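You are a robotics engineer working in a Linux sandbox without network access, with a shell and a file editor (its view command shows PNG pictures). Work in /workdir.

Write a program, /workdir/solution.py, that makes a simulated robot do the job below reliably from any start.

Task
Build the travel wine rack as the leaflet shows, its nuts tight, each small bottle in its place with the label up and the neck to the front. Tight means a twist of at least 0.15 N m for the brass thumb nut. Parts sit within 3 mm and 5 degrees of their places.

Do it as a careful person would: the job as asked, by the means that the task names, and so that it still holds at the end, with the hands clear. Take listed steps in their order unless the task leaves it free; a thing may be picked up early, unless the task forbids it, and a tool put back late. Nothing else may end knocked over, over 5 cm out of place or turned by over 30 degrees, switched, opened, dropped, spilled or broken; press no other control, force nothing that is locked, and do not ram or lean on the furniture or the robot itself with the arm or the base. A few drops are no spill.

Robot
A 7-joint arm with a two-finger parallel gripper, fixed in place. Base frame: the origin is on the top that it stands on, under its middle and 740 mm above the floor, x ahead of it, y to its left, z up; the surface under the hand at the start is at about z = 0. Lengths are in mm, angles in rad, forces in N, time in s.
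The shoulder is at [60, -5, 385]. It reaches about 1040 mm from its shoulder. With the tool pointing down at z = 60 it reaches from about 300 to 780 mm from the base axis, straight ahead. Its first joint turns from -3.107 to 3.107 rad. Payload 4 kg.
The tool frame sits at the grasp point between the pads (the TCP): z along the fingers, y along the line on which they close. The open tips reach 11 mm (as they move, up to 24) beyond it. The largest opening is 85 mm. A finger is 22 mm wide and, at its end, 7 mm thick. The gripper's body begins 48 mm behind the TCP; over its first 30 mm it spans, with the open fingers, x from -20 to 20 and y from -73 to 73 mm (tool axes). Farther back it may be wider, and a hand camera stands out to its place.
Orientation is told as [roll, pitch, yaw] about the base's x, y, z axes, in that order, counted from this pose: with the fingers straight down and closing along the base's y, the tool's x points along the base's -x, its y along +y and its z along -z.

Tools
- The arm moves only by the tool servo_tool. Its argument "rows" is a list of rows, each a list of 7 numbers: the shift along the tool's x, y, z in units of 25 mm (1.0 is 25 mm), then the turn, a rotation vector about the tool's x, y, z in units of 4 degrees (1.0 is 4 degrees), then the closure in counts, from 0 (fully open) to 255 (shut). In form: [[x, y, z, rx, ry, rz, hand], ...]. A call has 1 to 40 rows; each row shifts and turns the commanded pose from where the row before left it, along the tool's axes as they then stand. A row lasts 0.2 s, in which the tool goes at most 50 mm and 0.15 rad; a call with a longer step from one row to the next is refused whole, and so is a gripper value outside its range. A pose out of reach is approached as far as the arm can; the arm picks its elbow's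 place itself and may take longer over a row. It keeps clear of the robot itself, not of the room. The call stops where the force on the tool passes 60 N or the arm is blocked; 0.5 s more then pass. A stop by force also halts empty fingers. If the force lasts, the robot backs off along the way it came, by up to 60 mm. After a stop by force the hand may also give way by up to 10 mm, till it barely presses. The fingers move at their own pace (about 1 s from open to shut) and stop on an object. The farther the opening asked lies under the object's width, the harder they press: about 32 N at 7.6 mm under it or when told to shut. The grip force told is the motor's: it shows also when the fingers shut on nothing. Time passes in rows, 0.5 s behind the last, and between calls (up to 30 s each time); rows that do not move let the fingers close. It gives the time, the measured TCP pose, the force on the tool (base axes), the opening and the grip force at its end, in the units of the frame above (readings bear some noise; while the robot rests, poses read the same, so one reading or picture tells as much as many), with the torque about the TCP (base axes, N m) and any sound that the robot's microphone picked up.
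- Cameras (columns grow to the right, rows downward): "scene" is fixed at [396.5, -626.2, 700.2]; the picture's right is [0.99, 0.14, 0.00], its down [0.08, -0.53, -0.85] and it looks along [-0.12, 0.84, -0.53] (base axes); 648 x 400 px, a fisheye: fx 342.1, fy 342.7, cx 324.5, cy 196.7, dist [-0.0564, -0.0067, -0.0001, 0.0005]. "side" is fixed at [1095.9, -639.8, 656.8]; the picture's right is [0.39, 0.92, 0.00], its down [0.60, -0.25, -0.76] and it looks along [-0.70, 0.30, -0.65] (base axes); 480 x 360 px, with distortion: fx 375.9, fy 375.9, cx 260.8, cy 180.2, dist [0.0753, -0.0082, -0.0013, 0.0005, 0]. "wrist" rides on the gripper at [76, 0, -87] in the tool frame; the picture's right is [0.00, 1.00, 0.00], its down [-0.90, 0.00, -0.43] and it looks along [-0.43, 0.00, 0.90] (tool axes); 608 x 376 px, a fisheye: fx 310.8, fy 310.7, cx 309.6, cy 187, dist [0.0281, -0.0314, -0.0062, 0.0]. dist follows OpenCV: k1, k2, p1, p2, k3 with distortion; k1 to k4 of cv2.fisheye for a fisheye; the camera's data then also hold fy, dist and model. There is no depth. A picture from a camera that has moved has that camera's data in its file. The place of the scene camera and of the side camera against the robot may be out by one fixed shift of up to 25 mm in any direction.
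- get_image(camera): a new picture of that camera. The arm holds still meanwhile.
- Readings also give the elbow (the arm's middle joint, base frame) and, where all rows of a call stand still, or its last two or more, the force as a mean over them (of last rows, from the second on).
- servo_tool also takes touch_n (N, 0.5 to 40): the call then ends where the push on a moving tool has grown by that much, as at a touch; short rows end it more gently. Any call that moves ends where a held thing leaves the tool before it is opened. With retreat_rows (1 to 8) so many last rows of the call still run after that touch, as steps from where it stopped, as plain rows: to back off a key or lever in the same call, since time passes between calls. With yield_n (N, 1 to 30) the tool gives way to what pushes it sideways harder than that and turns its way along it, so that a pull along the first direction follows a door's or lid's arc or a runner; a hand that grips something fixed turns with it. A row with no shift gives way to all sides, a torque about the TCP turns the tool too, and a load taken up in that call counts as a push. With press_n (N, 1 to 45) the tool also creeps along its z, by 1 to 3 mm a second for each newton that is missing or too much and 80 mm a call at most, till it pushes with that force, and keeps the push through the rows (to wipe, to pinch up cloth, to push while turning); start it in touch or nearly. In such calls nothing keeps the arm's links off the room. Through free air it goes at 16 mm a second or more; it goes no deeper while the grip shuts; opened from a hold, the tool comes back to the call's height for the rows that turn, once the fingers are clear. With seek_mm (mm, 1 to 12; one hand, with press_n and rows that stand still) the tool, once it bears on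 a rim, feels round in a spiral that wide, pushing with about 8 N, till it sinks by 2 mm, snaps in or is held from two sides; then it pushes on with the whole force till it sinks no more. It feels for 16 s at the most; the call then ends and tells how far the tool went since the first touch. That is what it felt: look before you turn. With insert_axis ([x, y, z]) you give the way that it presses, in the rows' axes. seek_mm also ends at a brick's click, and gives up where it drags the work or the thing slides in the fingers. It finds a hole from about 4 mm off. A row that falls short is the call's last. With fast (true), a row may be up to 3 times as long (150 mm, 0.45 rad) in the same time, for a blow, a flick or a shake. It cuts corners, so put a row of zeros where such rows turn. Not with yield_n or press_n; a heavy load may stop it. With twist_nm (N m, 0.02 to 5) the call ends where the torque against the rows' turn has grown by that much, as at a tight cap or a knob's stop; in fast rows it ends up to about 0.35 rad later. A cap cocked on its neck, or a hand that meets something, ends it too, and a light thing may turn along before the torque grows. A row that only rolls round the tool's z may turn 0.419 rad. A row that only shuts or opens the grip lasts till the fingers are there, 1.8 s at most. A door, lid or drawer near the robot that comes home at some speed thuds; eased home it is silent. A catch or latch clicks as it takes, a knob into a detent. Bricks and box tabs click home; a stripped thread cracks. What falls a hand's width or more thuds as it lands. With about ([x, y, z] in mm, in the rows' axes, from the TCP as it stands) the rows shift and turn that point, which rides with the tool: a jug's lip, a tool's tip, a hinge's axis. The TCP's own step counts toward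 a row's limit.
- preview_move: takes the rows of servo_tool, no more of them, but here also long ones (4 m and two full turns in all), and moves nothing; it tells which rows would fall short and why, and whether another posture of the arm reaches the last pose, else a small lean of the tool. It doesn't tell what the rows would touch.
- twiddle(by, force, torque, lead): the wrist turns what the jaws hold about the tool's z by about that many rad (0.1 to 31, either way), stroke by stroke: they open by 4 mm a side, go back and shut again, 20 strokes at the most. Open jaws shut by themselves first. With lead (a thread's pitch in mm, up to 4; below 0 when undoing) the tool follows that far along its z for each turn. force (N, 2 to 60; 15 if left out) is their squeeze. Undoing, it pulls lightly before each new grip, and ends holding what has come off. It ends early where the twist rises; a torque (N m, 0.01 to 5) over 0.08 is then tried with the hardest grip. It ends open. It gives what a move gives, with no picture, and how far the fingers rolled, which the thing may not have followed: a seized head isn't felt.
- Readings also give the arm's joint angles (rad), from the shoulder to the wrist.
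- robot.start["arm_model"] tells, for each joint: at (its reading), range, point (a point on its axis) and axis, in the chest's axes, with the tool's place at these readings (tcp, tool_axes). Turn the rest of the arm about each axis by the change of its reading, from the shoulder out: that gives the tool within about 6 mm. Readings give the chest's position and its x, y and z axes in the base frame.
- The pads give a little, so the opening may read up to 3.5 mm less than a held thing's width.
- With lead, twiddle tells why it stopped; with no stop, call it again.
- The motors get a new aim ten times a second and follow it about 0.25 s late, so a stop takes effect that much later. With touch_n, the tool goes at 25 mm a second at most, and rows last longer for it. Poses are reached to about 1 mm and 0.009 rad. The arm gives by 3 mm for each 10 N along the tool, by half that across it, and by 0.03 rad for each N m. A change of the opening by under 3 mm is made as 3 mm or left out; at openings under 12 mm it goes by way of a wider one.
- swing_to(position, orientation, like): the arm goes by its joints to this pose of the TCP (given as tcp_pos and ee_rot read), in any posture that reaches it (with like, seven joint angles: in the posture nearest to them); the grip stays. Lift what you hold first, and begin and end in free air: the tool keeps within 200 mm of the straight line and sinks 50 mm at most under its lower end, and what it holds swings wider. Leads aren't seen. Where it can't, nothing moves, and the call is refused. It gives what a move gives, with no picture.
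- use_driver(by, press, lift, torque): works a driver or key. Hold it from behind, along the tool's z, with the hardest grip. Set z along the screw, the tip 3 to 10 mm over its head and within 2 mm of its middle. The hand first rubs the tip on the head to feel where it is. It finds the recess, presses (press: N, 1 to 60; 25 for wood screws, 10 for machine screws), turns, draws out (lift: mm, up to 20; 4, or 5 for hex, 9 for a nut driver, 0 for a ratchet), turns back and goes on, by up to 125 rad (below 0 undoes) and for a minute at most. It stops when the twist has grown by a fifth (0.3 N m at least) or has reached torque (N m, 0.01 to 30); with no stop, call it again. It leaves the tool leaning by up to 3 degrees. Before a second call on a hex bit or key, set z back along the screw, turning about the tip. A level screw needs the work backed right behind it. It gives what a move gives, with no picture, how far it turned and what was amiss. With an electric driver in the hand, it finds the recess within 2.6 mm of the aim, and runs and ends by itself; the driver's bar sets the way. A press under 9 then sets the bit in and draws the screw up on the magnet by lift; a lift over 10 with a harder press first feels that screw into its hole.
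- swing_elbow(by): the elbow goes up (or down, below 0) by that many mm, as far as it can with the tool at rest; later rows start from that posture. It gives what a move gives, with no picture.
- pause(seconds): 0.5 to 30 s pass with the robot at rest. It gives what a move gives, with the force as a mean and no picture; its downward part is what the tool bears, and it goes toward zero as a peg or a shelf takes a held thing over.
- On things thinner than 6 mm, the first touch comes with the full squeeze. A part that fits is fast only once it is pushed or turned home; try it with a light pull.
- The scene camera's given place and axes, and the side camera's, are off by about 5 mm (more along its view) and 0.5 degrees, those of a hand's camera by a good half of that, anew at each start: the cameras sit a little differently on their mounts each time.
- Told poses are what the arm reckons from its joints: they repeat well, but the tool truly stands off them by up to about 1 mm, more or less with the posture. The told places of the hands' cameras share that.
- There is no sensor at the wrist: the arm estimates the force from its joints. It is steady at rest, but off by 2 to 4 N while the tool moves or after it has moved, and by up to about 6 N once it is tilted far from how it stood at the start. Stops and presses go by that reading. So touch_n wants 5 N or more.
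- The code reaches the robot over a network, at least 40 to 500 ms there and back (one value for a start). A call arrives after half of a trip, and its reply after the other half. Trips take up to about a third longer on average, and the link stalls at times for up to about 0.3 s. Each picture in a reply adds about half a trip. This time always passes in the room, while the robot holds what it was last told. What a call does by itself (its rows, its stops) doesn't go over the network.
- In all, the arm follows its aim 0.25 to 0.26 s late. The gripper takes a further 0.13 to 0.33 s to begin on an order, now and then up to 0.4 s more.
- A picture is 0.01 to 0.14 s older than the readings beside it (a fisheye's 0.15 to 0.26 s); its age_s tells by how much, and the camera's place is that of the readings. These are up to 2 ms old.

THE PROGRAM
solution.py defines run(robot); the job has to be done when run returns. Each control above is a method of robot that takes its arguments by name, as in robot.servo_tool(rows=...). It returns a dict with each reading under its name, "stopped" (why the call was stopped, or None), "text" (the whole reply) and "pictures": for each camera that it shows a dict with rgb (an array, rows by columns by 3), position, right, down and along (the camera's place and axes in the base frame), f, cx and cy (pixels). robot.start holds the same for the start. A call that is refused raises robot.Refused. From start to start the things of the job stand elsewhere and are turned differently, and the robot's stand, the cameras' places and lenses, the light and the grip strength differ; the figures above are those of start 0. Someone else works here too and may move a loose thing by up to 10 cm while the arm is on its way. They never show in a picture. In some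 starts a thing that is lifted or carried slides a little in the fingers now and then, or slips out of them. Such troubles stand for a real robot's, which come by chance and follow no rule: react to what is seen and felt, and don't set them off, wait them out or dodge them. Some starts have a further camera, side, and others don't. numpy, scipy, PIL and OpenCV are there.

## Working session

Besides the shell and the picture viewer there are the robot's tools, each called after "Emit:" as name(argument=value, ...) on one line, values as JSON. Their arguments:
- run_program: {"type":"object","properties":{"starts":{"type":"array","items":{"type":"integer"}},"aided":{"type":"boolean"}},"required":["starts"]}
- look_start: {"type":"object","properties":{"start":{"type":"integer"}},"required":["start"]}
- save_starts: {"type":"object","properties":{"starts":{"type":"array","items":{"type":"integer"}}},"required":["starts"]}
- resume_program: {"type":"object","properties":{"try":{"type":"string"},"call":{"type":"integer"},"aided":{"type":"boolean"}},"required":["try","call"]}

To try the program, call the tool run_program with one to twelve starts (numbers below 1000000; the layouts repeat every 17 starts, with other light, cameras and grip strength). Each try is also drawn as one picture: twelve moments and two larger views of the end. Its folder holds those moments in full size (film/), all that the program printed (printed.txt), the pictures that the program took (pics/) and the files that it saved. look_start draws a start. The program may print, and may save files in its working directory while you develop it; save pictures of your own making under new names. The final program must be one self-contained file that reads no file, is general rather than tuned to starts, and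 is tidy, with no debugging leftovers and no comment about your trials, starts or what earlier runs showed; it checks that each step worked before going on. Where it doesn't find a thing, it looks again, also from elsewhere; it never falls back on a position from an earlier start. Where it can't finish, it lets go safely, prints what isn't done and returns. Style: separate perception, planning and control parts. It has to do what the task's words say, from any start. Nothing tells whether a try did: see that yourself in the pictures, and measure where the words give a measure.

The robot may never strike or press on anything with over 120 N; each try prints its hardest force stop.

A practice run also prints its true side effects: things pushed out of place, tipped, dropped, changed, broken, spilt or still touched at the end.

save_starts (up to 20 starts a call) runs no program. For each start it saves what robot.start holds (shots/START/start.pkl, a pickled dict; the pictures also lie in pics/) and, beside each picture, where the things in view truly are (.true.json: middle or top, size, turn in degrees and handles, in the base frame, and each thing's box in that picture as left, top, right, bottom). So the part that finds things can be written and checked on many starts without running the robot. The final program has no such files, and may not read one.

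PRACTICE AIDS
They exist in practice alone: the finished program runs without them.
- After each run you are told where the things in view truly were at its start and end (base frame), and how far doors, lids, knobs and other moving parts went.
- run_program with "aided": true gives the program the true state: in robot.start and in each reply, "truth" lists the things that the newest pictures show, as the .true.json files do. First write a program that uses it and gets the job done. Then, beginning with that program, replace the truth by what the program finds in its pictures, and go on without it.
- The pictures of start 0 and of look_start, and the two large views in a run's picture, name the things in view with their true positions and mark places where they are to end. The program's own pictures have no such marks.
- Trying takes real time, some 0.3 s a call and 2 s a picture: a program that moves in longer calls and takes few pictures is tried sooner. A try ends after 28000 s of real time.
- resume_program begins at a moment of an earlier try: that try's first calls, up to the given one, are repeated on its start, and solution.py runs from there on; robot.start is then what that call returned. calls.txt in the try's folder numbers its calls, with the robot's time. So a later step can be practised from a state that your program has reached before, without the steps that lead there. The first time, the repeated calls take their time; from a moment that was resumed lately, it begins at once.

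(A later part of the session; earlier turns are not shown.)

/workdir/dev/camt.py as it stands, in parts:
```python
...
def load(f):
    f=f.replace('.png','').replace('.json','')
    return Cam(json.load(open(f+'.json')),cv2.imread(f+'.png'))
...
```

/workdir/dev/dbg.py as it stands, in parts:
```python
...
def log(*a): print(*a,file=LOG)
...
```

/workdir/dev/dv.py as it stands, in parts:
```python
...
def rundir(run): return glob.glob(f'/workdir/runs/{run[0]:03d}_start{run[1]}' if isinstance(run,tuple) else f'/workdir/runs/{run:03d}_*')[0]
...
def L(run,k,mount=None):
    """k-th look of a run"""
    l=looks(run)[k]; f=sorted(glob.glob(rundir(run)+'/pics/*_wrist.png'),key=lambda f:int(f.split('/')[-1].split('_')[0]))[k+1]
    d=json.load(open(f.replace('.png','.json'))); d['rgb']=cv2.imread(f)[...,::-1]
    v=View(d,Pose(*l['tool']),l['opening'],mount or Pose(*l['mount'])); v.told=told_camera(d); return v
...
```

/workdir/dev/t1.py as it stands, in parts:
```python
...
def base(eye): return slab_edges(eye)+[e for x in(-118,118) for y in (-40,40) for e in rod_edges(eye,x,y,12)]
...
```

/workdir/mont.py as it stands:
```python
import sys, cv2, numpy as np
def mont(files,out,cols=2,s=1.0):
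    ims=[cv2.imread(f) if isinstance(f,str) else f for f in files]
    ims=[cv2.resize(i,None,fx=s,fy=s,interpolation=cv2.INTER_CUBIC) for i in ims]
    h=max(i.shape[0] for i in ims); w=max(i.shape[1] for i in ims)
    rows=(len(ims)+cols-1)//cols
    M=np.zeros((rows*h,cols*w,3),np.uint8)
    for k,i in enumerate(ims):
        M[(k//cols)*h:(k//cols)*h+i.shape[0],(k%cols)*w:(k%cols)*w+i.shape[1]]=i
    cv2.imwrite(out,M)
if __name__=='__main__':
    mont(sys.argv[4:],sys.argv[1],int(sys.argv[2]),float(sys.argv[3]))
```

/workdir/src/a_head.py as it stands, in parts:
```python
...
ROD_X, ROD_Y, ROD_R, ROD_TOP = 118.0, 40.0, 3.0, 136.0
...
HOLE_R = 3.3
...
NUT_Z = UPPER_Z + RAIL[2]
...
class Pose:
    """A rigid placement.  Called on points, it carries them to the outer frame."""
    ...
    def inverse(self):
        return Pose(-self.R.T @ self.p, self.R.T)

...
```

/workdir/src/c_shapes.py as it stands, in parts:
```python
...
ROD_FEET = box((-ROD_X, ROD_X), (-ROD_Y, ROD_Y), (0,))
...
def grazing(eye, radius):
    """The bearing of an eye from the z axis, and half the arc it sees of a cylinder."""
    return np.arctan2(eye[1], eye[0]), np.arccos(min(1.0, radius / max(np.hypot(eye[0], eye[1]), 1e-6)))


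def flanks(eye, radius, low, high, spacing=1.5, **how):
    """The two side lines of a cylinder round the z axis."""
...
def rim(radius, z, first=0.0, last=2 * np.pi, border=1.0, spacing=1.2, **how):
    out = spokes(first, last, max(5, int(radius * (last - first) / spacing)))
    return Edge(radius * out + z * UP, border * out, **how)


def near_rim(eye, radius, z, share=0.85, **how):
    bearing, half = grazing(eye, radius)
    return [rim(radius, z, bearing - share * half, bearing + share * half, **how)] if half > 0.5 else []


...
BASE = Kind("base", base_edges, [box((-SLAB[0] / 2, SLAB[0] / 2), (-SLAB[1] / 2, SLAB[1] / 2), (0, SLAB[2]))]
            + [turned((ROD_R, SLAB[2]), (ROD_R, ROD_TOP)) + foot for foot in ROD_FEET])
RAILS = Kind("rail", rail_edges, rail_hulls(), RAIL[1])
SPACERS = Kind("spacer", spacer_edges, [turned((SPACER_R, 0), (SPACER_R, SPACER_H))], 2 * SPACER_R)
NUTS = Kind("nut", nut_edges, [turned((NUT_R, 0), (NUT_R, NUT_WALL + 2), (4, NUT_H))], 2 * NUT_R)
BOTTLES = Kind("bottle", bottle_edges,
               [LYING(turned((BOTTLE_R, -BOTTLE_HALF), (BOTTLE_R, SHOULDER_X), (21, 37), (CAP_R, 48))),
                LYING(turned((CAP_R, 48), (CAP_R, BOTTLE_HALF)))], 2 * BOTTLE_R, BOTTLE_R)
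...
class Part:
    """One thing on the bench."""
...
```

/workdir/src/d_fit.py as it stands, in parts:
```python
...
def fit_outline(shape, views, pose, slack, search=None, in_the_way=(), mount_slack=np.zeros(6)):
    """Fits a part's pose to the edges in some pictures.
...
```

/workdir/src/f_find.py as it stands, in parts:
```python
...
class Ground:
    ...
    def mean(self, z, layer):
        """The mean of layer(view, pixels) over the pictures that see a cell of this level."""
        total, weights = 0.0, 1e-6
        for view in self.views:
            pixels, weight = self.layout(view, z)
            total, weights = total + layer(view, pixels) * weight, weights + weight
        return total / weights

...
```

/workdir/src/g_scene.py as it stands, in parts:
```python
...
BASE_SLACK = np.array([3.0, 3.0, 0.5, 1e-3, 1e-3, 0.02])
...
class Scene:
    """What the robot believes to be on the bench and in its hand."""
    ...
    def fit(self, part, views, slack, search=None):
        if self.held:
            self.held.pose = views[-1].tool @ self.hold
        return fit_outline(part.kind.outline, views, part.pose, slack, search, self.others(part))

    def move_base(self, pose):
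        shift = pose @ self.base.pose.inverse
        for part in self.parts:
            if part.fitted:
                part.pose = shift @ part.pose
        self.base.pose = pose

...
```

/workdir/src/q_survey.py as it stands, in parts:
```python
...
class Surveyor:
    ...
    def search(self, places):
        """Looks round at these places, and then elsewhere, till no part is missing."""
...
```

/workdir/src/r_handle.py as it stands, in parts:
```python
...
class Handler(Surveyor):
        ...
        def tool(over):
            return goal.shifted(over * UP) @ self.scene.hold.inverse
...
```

```bash
cd /workdir && cat >> dev/dv.py <<'E'

import pickle,re
KINDS={k.name:k for k in (BASE,RAILS,SPACERS,NUTS,BOTTLES)}
def CK(run,c):
    d=pickle.load(open(rundir(run)+'/ck%04d.pkl'%c,'rb')); sc=Scene(); sc.base=Part(BASE,Pose(*d['base'])); sc.beds=[Pose(*p) for p in d['beds']]
    for k,p,col,f,vs in d['parts']:
        sc.parts.append(Part(KINDS[k],Pose(*p),col)); sc.parts[-1].fitted,sc.parts[-1].slack=f if isinstance(f,tuple) else (f,False)
    return sc
def episodes(run):
    """(header, call, lines)"""
    out=[]
    for l in open(rundir(run)+'/log.txt'):
        if l.startswith('=='): out.append((l.strip(),int(re.search(r'c(\d+)$',l.strip()).group(1)),[]))
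        elif out: out[-1][2].append(l.rstrip())
    return out
E
cat > dev/s13.py <<'E'
exec(open('/workdir/dev/dv.py').read())
def stub(eye):
    b,_=grazing(eye,ROD_R)
    return flanks(eye,ROD_R,NUT_Z+.5,ROD_TOP-1,.8,tag='rod')+[rim(ROD_R-.3,ROD_TOP-.3,b+1.8,b+2*np.pi-1.8,spacing=.8,tag='tip')]+near_rim(eye,HOLE_R,NUT_Z,spacing=.8,tag='hole')
R=[];ims=[]
for s in (103,104,105,106,108,109,110,112,113):
    run=(16,s); E=episodes(run)
    for i,(h,c,ls) in enumerate(E[:-2]):
        if 'TAKE nut' in h and 'TIGHTEN' in E[i+1][0] and not any('!!' in l for l in E[i+1][2][:12]):
            k=int(re.search(r'L(\d+)',[l for l in ls if ' base ' in l][0]).group(1)); v=L(run,k); sc=CK(run,c)
            pos=np.array([float(x) for x in re.search(r'\[(.*?)\]',E[i+1][0]).group(1).split()])
            true=min([p for p in CK(run,E[i+2][1]).parts if p.kind is NUTS and p.fitted],key=lambda p:np.linalg.norm(p.pose.p-pos)).pose.p
            nut=Part(NUTS,Pose([*v.tool([0,0,20])[:2],ROD_TOP+28])); sc.parts.append(nut)
            foot=min(ROD_FEET,key=lambda f:np.linalg.norm((sc.base.pose(f)-true)[:2]))
            e=lambda p:((p-true)*[1,1,0]@v.tool.R)[:2]
            e0=e(sc.base.pose(foot))
            f=sc.fit(sc.base,[v],BASE_SLACK,[4,4,0,0,0,.015]); sc.move_base(f.pose); e1=e(f.pose(foot))
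            rail=min([p for p in sc.parts if p.kind is RAILS and p.pose.p[2]>90],key=lambda p:abs(p.pose.inverse(true)[1]))
            g=sc.fit(rail,[v],[3,3,.1,1e-4,1e-4,.01],[4,3,0,0,0,0]); e2=e(g.pose(rail.pose.inverse(f.pose(foot))))
            u=fit_outline(stub,[v],Pose(f.pose(foot)),[3,3,0,0,0,0],[4,4,0,0,0,0],[nut]); e3=e(u.pose.p)
            seek=any('servo_tool' in l for l in ls)
            print(s,k,e0,e1,'q%.2f'%f.quality,e2,'q%.2f'%g.quality,e3,'q%.2f'%u.quality,'SEEK'*seek); R.append([e0,e1,e2,e3])
R=np.array(R); print(R.mean(0),R.std(0))
E
OMP_NUM_THREADS=1 python3 dev/s13.py
```

```text
103 105 [-0.78 -1.51] [-2.01 -1.23] q0.84 [-1.5  -2.11] q0.96 [-1.54 -1.9 ] q0.80 
103 117 [-1.73 -1.18] [-1.35 -0.93] q0.95 [-1.06 -1.84] q0.91 [-1.09 -1.54] q0.78 
103 127 [0.85 0.77] [0.35 0.24] q0.89 [-1.13  0.84] q0.87 [-0.17  0.37] q0.55 
103 138 [-0.51 -0.15] [-0.56 -0.97] q0.94 [-1.12 -0.74] q0.91 [-1.15 -0.34] q0.84 
104 122 [1.97 0.38] [2.45 0.28] q0.88 [-1.97  0.93] q0.88 [-1.23  1.  ] q0.80 SEEK
104 132 [2.14 0.26] [-1.15 -0.84] q0.93 [-1.7  -0.77] q0.87 [-1.64 -0.91] q0.95 
104 142 [-1.63 -0.53] [-0.54 -0.51] q0.80 [-1.02  0.02] q0.92 [-1.04  0.15] q0.72 
105 152 [ 1.85 -0.77] [ 1.58 -1.03] q0.84 [ 1.46 -1.37] q0.96 [ 0.99 -0.9 ] q0.89 SEEK
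105 169 [ 0.38 -0.88] [-0.   -0.76] q1.00 [ 0.03 -0.11] q0.94 [-0.29 -0.51] q0.87 SEEK
105 181 [-0.13 -0.6 ] [ 0.44 -1.34] q0.95 [-0.88 -1.21] q0.89 [ 0.2 -1.2] q0.93 SEEK
105 193 [ 0.08 -1.77] [ 2.03 -1.29] q0.73 [-0.96 -0.69] q0.83 [-0.46 -1.17] q0.53 SEEK
106 129 [1.89 0.22] [ 1.24 -0.5 ] q0.85 [ 1.67 -0.58] q0.90 [ 0.48 -1.39] q1.00 
106 140 [1.94 0.17] [ 1.59 -0.02] q0.85 [ 0.76 -0.41] q0.83 [0.29 0.14] q0.74 
106 154 [-3.27 -3.14] [ 1.49 -1.03] q0.95 [-0.15 -0.78] q0.99 [ 0.85 -0.59] q0.82 SEEK
106 164 [ 0.35 -0.66] [ 0.   -0.78] q0.98 [-1.35 -0.49] q0.93 [-0.23 -0.39] q0.89 
108 105 [-0.58 -1.85] [-0.48 -0.93] q0.74 [-0.16 -1.51] q0.87 [-1.55 -1.15] q0.90 
108 115 [-0.13 -1.63] [-0.02 -1.29] q0.93 [-0.02 -1.87] q0.82 [-1.15 -1.06] q0.76 SEEK
108 125 [-0.59  0.6 ] [ 0.32 -0.51] q0.80 [-1.92 -0.42] q0.99 [-0.97 -0.37] q0.78 
108 135 [-1.03 -0.89] [ 1.79 -0.88] q0.91 [-2.07 -1.18] q0.94 [-1.97 -0.55] q0.92 SEEK
109 117 [ 0.13 -2.02] [-0.71 -0.65] q0.89 [-2.18 -1.14] q0.92 [-1.31 -0.75] q0.85 
109 129 [-0.39 -0.58] [-0.87 -0.31] q0.94 [-1.46 -1.1 ] q0.90 [-1.24 -0.51] q0.75 
109 139 [ 2.01 -1.78] [ 0.9  -0.15] q0.95 [-1.15  0.63] q0.97 [0.05 0.16] q0.98 
109 149 [ 0.49 -0.09] [0.37 0.18] q1.00 [-1.42  0.89] q0.88 [0.35 0.35] q0.89 
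110 99 [-0.07  0.23] [ 0.07 -0.93] q0.89 [ 0.14 -0.36] q0.96 [-0.48 -0.67] q0.96 
110 109 [ 0.1  -0.88] [ 0.43 -0.36] q0.98 [ 0.1  -0.51] q0.90 [ 0.11 -0.21] q0.78 
110 122 [-0.34  0.06] [-0.09 -0.77] q0.85 [-1.88  0.06] q0.88 [-0.55 -0.47] q0.92 
110 134 [-0.59 -0.8 ] [ 0.06 -0.82] q1.00 [-1.62 -0.28] q0.94 [-0.33 -0.5 ] q0.94 
112 99 [-0.01 -0.88] [ 0.62 -1.27] q0.85 [-0.04 -0.99] q0.92 [-0.06 -1.14] q0.76 
112 115 [-1.01 -0.93] [-0.11 -0.57] q1.00 [ 0.09 -0.9 ] q0.94 [-0.36 -0.41] q0.78 
113 111 [-0.33  0.28] [ 0.31 -0.41] q0.92 [-0.39  0.41] q0.96 [ 0.19 -0.16] q0.85 
113 121 [-0.22  2.98] [0.08 0.29] q1.00 [-0.32 -0.11] q0.94 [0.03 0.43] q0.79 SEEK
113 133 [-0.   0.4] [-0.33  0.07] q0.92 [-2.15  0.44] q0.99 [-0.63  0.32] q0.94 
113 145 [-0.96  0.13] [-1.2  -0.46] q0.86 [-1.72  0.47] q0.91 [-0.67  0.78] q0.78 
[[-0.   -0.52]
 [ 0.2  -0.62]
 [-0.82 -0.51]
 [-0.5  -0.46]] [[1.18 1.08]
 [1.01 0.48]
 [1.   0.8 ]
 [0.74 0.67]]
```

```bash
cd /workdir && : > dev/resume && cat b.sh && wc -l src/*.py dev/dbg.py && cat src/a_head.py src/b_cam.py src/c_shapes.py
```

```text
#!/bin/bash
cd /workdir; cat src/[a-z]_*.py "$@" > solution.py; python3 -m py_compile solution.py
  174 src/a_head.py
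   75 src/b_cam.py
  200 src/c_shapes.py
  131 src/d_fit.py
  121 src/f_find.py
  116 src/g_scene.py
   63 src/m_plan.py
  236 src/n_grasp.py
  107 src/p_arm.py
  120 src/q_survey.py
  215 src/r_handle.py
   93 src/s_job.py
   78 dev/dbg.py
 1729 total
"""Builds the travel wine rack: rails, bottles, spacers, rails, nuts, bottles.

The file has five parts: what is known of the parts and the hand, perception,
planning, control, and the job itself.  Lengths are in mm, angles in rad.
"""
from functools import lru_cache
from heapq import heappop, heappush
from itertools import groupby, product, takewhile

import cv2
import numpy as np
from scipy import ndimage
from scipy.spatial import ConvexHull
from scipy.spatial.transform import Rotation

# =============================================================================
# Knowledge: the kit, the leaflet and the hand
# =============================================================================
# The rack's frame: origin on the table under the slab's middle, x to the right
# and y to the back as seen from the front, which bears the brass strip.
SLAB = np.array([270.0, 150.0, 16.0])
ROD_X, ROD_Y, ROD_R, ROD_TOP = 118.0, 40.0, 3.0, 136.0
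STRIP_HALF = 65.0

# A rail's frame: origin under its middle, x along it.
RAIL = np.array([260.0, 16.0, 30.0])
HOLE_R = 3.3
CRADLE_PITCH, CRADLE_R, CRADLE_DEPTH = 68.0, 25.0, 12.0

# Spacers and nuts have their origin under their middle.
SPACER_R, SPACER_H, BORE_R = 7.3, 52.0, 3.7
NUT_R, NUT_H, NUT_WALL = 10.5, 22.0, 12.0
THREAD_PITCH = 1.0

# A bottle's frame: origin in its middle, x to the neck, z through the label.
BOTTLE_R, BOTTLE_HALF, CAP_R = 24.5, 95.0, 12.6
LABEL_X, LABEL_ARC = (-65.0, 10.0), 1.25
SHOULDER_X, CAP_X = 24.0, 55.0
BOTTLE_BALANCE = -20.0

# The leaflet: the heights of the tiers, and the bottles from left to right.
LOWER_Z = SLAB[2]
SPACER_Z = LOWER_Z + RAIL[2]
UPPER_Z = SPACER_Z + SPACER_H
NUT_Z = UPPER_Z + RAIL[2]
LOWER_ROW, UPPER_ROW = ("red", "white", "blue"), ("yellow", "green", "purple")
BOTTLE_Y, BOTTLE_OVER_RAIL = -37.0, RAIL[2] - CRADLE_DEPTH + BOTTLE_R

TRAY_Z = 5.0

TOOL_DOWN = np.diag([-1.0, 1.0, -1.0])
UP = np.array([0.0, 0.0, 1.0])


class Trouble(Exception):
    """A step that could not be done."""


class Mishap(Trouble):
    """Something went wrong that another try may put right."""


def turn(vector):
    return Rotation.from_rotvec(vector).as_matrix()


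def wrap(angle, period=2 * np.pi):
    return (angle + period / 2) % period - period / 2


class Pose:
    """A rigid placement.  Called on points, it carries them to the outer frame."""

    def __init__(self, p=(0, 0, 0), R=np.eye(3)):
        self.p, self.R = np.array(p, float), np.array(R, float)

    @staticmethod
    def flat(x, y, z, yaw=0.0):
        return Pose([x, y, z], turn([0, 0, yaw]))

    def __call__(self, points):
        return np.asarray(points, float) @ self.R.T + self.p

    def __matmul__(self, other):
        return Pose(self(other.p), self.R @ other.R)

    @property
    def inverse(self):
        return Pose(-self.R.T @ self.p, self.R.T)

    @property
    def yaw(self):
        return np.arctan2(self.R[1, 0], self.R[0, 0])

    def shifted(self, by):
        return Pose(self.p + by, self.R)

    def nudged(self, step):
        """This pose, shifted and turned along its own axes."""
        return self @ Pose(step[:3], turn(step[3:6]))

    def step_to(self, other):
        rel = self.inverse @ other
        return np.concatenate([rel.p, Rotation.from_matrix(rel.R).as_rotvec()])


def box(xs, ys, zs):
    return np.array([[x, y, z] for x in xs for y in ys for z in zs], float)


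def spokes(first, last, count):
    angles = np.linspace(first, last, count)
    return np.column_stack([np.cos(angles), np.sin(angles), np.zeros(count)])


def turned(*rings):
    """The corners of a body of revolution round z, from (radius, z) pairs."""
    return np.vstack([radius * spokes(0, 2 * np.pi, 17)[1:] + z * UP for radius, z in rings])


class Solid:
    """A convex body, given by its corners."""

    def __init__(self, corners):
        self.corners = corners
        faces = np.unique(ConvexHull(corners).equations.round(5), axis=0)
        self.normals, self.levels = faces[:, :3], faces[:, 3]

    def distance(self, points):
        return (self.normals @ points.T + self.levels[:, None]).max(0)

    def skin(self, spacing):
        """Points all over its surface."""
        grid = box(*(np.linspace(low, high, int((high - low) / spacing) + 2)
                     for low, high in zip(self.corners.min(0), self.corners.max(0))))
        heights = grid @ self.normals.T + self.levels
        onto = grid - heights.max(1)[:, None] * self.normals[heights.argmax(1)]
        return onto[np.abs(heights.max(1)) < spacing / 2]

    def crosses(self, start, ends, margin):
        """Which of the lines from start to these ends come within the margin."""
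        rate = (ends - start) @ self.normals.T + 1e-9
        share = (margin - self.normals @ start - self.levels) / rate
        return np.where(rate < 0, share, 0).max(1) < np.where(rate > 0, share, 1).min(1)


def tip_reach(opening):
    """How far the fingertips reach beyond the TCP at this opening."""
    return np.sqrt(57.3 ** 2 - (opening / 2 - 5.6) ** 2) - 32.9


def finger_hulls(opening):
    """The fingers and their knuckles as convex point sets in the tool frame."""
    half, tip = opening / 2, tip_reach(opening)
    hulls = []
    for side in (-1, 1):
        hulls.append(np.vstack([box((-11, 11), (side * half, side * (half + 7.5)), (tip, tip - 38)),
                                box((-8, 8), (side * (half + 13.7),), (tip - 9, tip - 38))]))
        hulls.append(np.vstack([box((-14, 14), (side * half, side * (half + 14)), (tip - 38,)),
                                box((-12, 12), (side * (half + 31),), (tip - 46,)),
                                box((-20, 20), (side * 8, side * 66), (-80,))]))
    return hulls


def body_hulls():
    """The gripper's body and wrist, the camera, and the two boxes beside it."""
    return [turned((36, -70), (46, -100), (46, -190)), box((62, 98), (-14, 14), (-80, -135)),
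            box((30, 80), (-48, 48), (-135, -190)), box((-65, -35), (-20, 20), (-95, -145))]


@lru_cache(None)
def hand_solids(opening):
    """The room that the hand takes up on the last of its way in, in the tool frame."""
    return [Solid(np.vstack([hull, hull - 30 * UP])) for hull in finger_hulls(opening) + body_hulls()]

# =============================================================================
# Perception: pictures
# =============================================================================
def told_camera(picture):
    u, _, vt = np.linalg.svd(np.array([picture[k] for k in ("right", "down", "along")], float).T)
    return Pose(picture["position"], u @ vt)


class View:
    """One picture of the wrist camera, with the tool's pose when it was taken
    and the camera's mount, which is its pose in the tool frame."""

    def __init__(self, picture, tool, opening, mount):
        self.rgb = np.ascontiguousarray(picture["rgb"][..., :3])
        self.focal = np.array([picture["f"], picture.get("fy", picture["f"])], float)
        self.centre = np.array([picture["cx"], picture["cy"]], float)
        self.dist = np.array(picture.get("dist", [0, 0, 0, 0]), float)
        self.tool, self.opening = tool, opening
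        self.remount(mount)
        r, g, b = np.moveaxis(self.rgb.astype(np.float32), 2, 0)
        self.channels = np.dstack([(r + 2 * g + b) / 4, r - g, (r + g) / 2 - b])
        self.free = self._lens_mask() & ~self.covered([tool(h) for h in finger_hulls(opening)], 4)

    def remount(self, mount):
        self.mount, self.camera = mount, self.tool @ mount

    def _stretch(self, angle):
        return 1 + sum(k * angle ** (2 * i + 2) for i, k in enumerate(self.dist))

    def project(self, points):
        q = (np.asarray(points, float) - self.camera.p) @ self.camera.R
        radius = np.maximum(np.hypot(q[..., 0], q[..., 1]), 1e-9)
        angle = np.minimum(np.arctan2(radius, q[..., 2]), 1.3)
        return self.centre + self.focal * q[..., :2] * (angle * self._stretch(angle) / radius)[..., None]

    def rays(self, pixels):
        q = (np.asarray(pixels, float) - self.centre) / self.focal
        radius = np.maximum(np.hypot(q[..., 0], q[..., 1]), 1e-9)
        angle = radius
        for _ in range(8):
            angle = radius / self._stretch(angle)
        local = np.concatenate([q * (np.sin(angle) / radius)[..., None], np.cos(angle)[..., None]], -1)
        return local @ self.camera.R.T

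    def on_level(self, pixels, z):
        rays = self.rays(pixels)
        return self.camera.p + rays * ((z - self.camera.p[2]) / rays[..., 2])[..., None]

    def _lens_mask(self):
        rows, cols = np.indices(self.rgb.shape[:2])
        mask = np.hypot(cols - self.centre[0], rows - self.centre[1]) < 0.98 * self.focal[0]
        mask[:3] = mask[-3:] = False
        mask[:, :3] = mask[:, -3:] = False
        return mask

    def covered(self, hulls, margin=2):
        """The pixels behind which these convex point sets stand."""
        mask = np.zeros(self.rgb.shape[:2], np.uint8)
        for hull in hulls:
            pixels = self.project(hull).astype(np.float32)
            cv2.fillConvexPoly(mask, np.round(cv2.convexHull(pixels)).astype(np.int32), 1)
        return cv2.dilate(mask, np.ones((2 * margin + 1,) * 2, np.uint8)) > 0

    def sample(self, image, pixels):
        flat = pixels.reshape(-1, pixels.shape[-2], 2).astype(np.float32)
        values = cv2.remap(image, flat[..., 0], flat[..., 1], cv2.INTER_LINEAR, borderMode=cv2.BORDER_REPLICATE)
        return values.reshape(pixels.shape[:-1] + image.shape[2:])

    @staticmethod
    def inside(mask, pixels):
        col, row = np.moveaxis(np.round(pixels).astype(int), -1, 0)
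        within = (col >= 0) & (col < mask.shape[1]) & (row >= 0) & (row < mask.shape[0])
        return within & mask[np.clip(row, 0, mask.shape[0] - 1), np.clip(col, 0, mask.shape[1] - 1)]


# =============================================================================
# Perception: the outlines that the parts show to an eye, in their own frames
# =============================================================================
ROD_FEET = box((-ROD_X, ROD_X), (-ROD_Y, ROD_Y), (0,))
LYING = Pose(R=[[0, 0, 1], [0, -1, 0], [1, 0, 0]])


class Edge:
    """A curve of a part.  `out` points away from the part, where it is a border."""

    def __init__(self, points, out=None, weight=1.0, tag=""):
        self.points, self.weight, self.tag = np.asarray(points, float), weight, tag
        self.out = np.zeros_like(self.points) + (0 if out is None else out)


def line(a, b, spacing=2.0):
    count = max(3, int(np.linalg.norm(np.subtract(b, a)) / spacing))
    return np.linspace(a, b, count)


def grazing(eye, radius):
    """The bearing of an eye from the z axis, and half the arc it sees of a cylinder."""
    return np.arctan2(eye[1], eye[0]), np.arccos(min(1.0, radius / max(np.hypot(eye[0], eye[1]), 1e-6)))


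def flanks(eye, radius, low, high, spacing=1.5, **how):
    """The two side lines of a cylinder round the z axis."""
    bearing, half = grazing(eye, radius)
    if half < 0.5:
        return []
    return [Edge(line(low * UP, high * UP, spacing) + radius * out, out, **how)
            for out in spokes(bearing - half, bearing + half, 2)]


def rim(radius, z, first=0.0, last=2 * np.pi, border=1.0, spacing=1.2, **how):
    out = spokes(first, last, max(5, int(radius * (last - first) / spacing)))
    return Edge(radius * out + z * UP, border * out, **how)


def near_rim(eye, radius, z, share=0.85, **how):
    bearing, half = grazing(eye, radius)
    return [rim(radius, z, bearing - share * half, bearing + share * half, **how)] if half > 0.5 else []


def placed(edges, pose):
    return [Edge(pose(e.points), e.out @ pose.R.T, e.weight, e.tag) for e in edges]


def rod_edges(eye):
    edges = flanks(eye, ROD_R, SLAB[2] + 3, ROD_TOP - 1.5, 2.0, tag="rod")
    bearing, _ = grazing(eye, ROD_R)
    return edges + [rim(ROD_R - 0.3, ROD_TOP - 0.3, bearing + 1.8, bearing + 2 * np.pi - 1.8, tag="tip")]


def base_edges(eye):
    x, y, z = SLAB * [0.5, 0.5, 1]
    edges = []
    for s in (-1, 1):
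        edges.append(Edge(line([4 - x, s * y, z], [x - 4, s * y, z], 3), [0, s, 0], tag="slab"))
        edges.append(Edge(line([s * x, 4 - y, z], [s * x, y - 4, z], 3), [s, 0, 0], tag="slab"))
    for foot in ROD_FEET:
        edges += placed(rod_edges(eye - foot), Pose(foot))
    return edges


def rail_top(x):
    """The height of a rail's top along it."""
    across = np.abs(x - CRADLE_PITCH * np.clip(np.round(x / CRADLE_PITCH), -1, 1))
    hollow = np.sqrt(np.maximum(CRADLE_R ** 2 - across ** 2, 0)) - CRADLE_R + CRADLE_DEPTH
    return RAIL[2] - np.maximum(hollow, 0)


def rail_edges(eye):
    x, y, z = RAIL * [0.5, 0.5, 1]
    xs = np.linspace(2 - x, x - 2, 130)
    lip = np.sqrt(CRADLE_R ** 2 - (CRADLE_R - CRADLE_DEPTH) ** 2)
    edges = []
    for s in (-1, 1):
        wall_seen = s * eye[1] > y + 0.05 * eye[2]
        top = np.column_stack([xs, np.full(len(xs), s * y), rail_top(xs)])
        if wall_seen:
            edges.append(Edge(top, weight=0.5, tag="ridge"))
            edges.append(Edge(line([2 - x, s * y, 0], [x - 2, s * y, 0]), [0, s, 0], 0.5, "foot"))
        else:
            edges.append(Edge(top, [0, s, 0], tag="top"))
        if s * eye[0] < x:
            edges.append(Edge(line([s * x, 1.5 - y, z], [s * x, y - 1.5, z], 1.5), [s, 0, 0], tag="end"))
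        edges += placed([rim(HOLE_R, z, border=0, weight=1.5, tag="hole")], Pose([s * ROD_X, 0, 0]))
        for middle in (-CRADLE_PITCH, 0, CRADLE_PITCH):
            at = middle + s * lip
            edges.append(Edge(line([at, 1.5 - y, z], [at, y - 1.5, z], 1.5), tag="lip"))
    return edges


def spacer_edges(eye):
    edges = flanks(eye, SPACER_R, 1.5, SPACER_H - 1.5, tag="flank")
    edges += near_rim(eye, SPACER_R, 0.2, weight=0.7, tag="foot")
    bearing, half = grazing(eye, SPACER_R)
    edges.append(rim(SPACER_R, SPACER_H - 0.2, bearing + half, bearing + 2 * np.pi - half, tag="top"))
    edges.append(rim(BORE_R, SPACER_H - 0.3, border=0, weight=0.4, tag="bore"))
    return edges


def nut_edges(eye):
    edges = flanks(eye, NUT_R, 1.5, NUT_WALL - 1, 1.2, tag="flank")
    edges += near_rim(eye, NUT_R, 0.3, tag="foot")
    radii = np.array([NUT_R, NUT_R, NUT_H - NUT_WALL])
    sight = (eye - NUT_WALL * UP) / radii
    distance = np.linalg.norm(sight)
    side = np.cross(sight, UP + 1e-6)
    side /= np.linalg.norm(side)
    over = np.cross(side, sight / distance)
    arc = spokes(-0.05, np.pi + 0.05, 28)
    out = arc[:, :1] * side + arc[:, 1:2] * over
    dome = sight / distance ** 2 + out * np.sqrt(1 - distance ** -2)
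    return edges + [Edge(dome * radii + NUT_WALL * UP, out, tag="dome")]


def bottle_edges(eye):
    """Worked out with the bottle stood on its foot, its label towards x."""
    eye = LYING.inverse(eye)
    bearing, half = grazing(eye, BOTTLE_R)
    edges = flanks(eye, BOTTLE_R, 4 - BOTTLE_HALF, SHOULDER_X, 3, weight=0.5, tag="body")
    edges += flanks(eye, CAP_R, CAP_X + 2, BOTTLE_HALF - 2, 2, tag="cap")
    edges += near_rim(eye, CAP_R, CAP_X, 0.7, border=0, tag="collar")
    edges += near_rim(eye, CAP_R, BOTTLE_HALF, 0.7, border=0, tag="crown")
    edges += near_rim(eye, BOTTLE_R - 0.5, -BOTTLE_HALF, 0.7, border=0, weight=0.4, spacing=2, tag="heel")
    first, last = max(0.08 - LABEL_ARC, bearing - 0.85 * half), min(LABEL_ARC - 0.08, bearing + 0.85 * half)
    if last > first + 0.2:
        edges += [rim(BOTTLE_R, at, first, last, 0, 1.5, tag="label%d" % i) for i, at in enumerate(LABEL_X)]
    for side in (-LABEL_ARC, LABEL_ARC):
        if abs(wrap(side - bearing)) < 0.8 * half:
            seam = line((LABEL_X[0] + 2) * UP, (LABEL_X[1] - 2) * UP, 3)
            edges.append(Edge(seam + BOTTLE_R * spokes(side, side, 1), tag="seam"))
    return placed(edges, LYING)



def rail_hulls():
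    x, y, z = RAIL * [0.5, 0.5, 1]
    hulls = [box((-x, x), (-y, y), (0, z - CRADLE_DEPTH))]
    for low, high in ((-x, -89), (-47, -21), (21, 47), (89, x)):
        hulls.append(np.vstack([box((low, high), (-y, y), (z,)),
                                box((max(low - 13, -x), min(high + 13, x)), (-y, y), (z - CRADLE_DEPTH,))]))
    return hulls


class Kind:
    """A kind of part: its outline, its bulk, its width in a grip, and the height
    of its origin over what it rests on."""

    def __init__(self, name, outline, hulls, width=0.0, rest=0.0):
        self.name, self.outline, self.width, self.rest = name, outline, width, rest
        self.solids = [Solid(hull) for hull in hulls]
        self.corners = np.vstack(hulls)
        self.cores = np.array([hull.mean(0) for hull in hulls])
        self.skin = np.vstack([solid.skin(5.0) for solid in self.solids])
        self.bounds = Solid(box(*zip(self.corners.min(0), self.corners.max(0))))


BASE = Kind("base", base_edges, [box((-SLAB[0] / 2, SLAB[0] / 2), (-SLAB[1] / 2, SLAB[1] / 2), (0, SLAB[2]))]
            + [turned((ROD_R, SLAB[2]), (ROD_R, ROD_TOP)) + foot for foot in ROD_FEET])
RAILS = Kind("rail", rail_edges, rail_hulls(), RAIL[1])
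SPACERS = Kind("spacer", spacer_edges, [turned((SPACER_R, 0), (SPACER_R, SPACER_H))], 2 * SPACER_R)
NUTS = Kind("nut", nut_edges, [turned((NUT_R, 0), (NUT_R, NUT_WALL + 2), (4, NUT_H))], 2 * NUT_R)
BOTTLES = Kind("bottle", bottle_edges,
               [LYING(turned((BOTTLE_R, -BOTTLE_HALF), (BOTTLE_R, SHOULDER_X), (21, 37), (CAP_R, 48))),
                LYING(turned((CAP_R, 48), (CAP_R, BOTTLE_HALF)))], 2 * BOTTLE_R, BOTTLE_R)
ROUND = (SPACERS, NUTS)


class Part:
    """One thing on the bench."""

    def __init__(self, kind, pose, colour=None, views=()):
        self.kind, self.pose, self.colour, self.views = kind, pose, colour, views
        self.fitted, self.slack = False, kind is NUTS

    def __str__(self):
        return " ".join(filter(None, (self.colour, self.kind.name)))

    def overlaps(self, other):
        return min(a.clearance(b.pose(b.kind.cores)) for a, b in ((self, other), (other, self))) < 3

    def clearance(self, points, enough=15.0):
        """How near these points come to the part, up to `enough`."""
        local = self.pose.inverse(points)
        local = local[self.kind.bounds.distance(local) < enough]
        return min(solid.distance(local).min(initial=enough) for solid in self.kind.solids)

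    def hides(self, eye, points):
        """Which of these points the part hides from an eye."""
        sight = points - eye
        ends = self.pose.inverse(points - 4 * sight / np.linalg.norm(sight, axis=1, keepdims=True))
        eye = self.pose.inverse(eye)
        hidden = self.kind.bounds.crosses(eye, ends, 1.0)
        if hidden.any():
            hidden[hidden] = np.any([solid.crosses(eye, ends[hidden], 1.0) for solid in self.kind.solids], 0)
        return hidden
```

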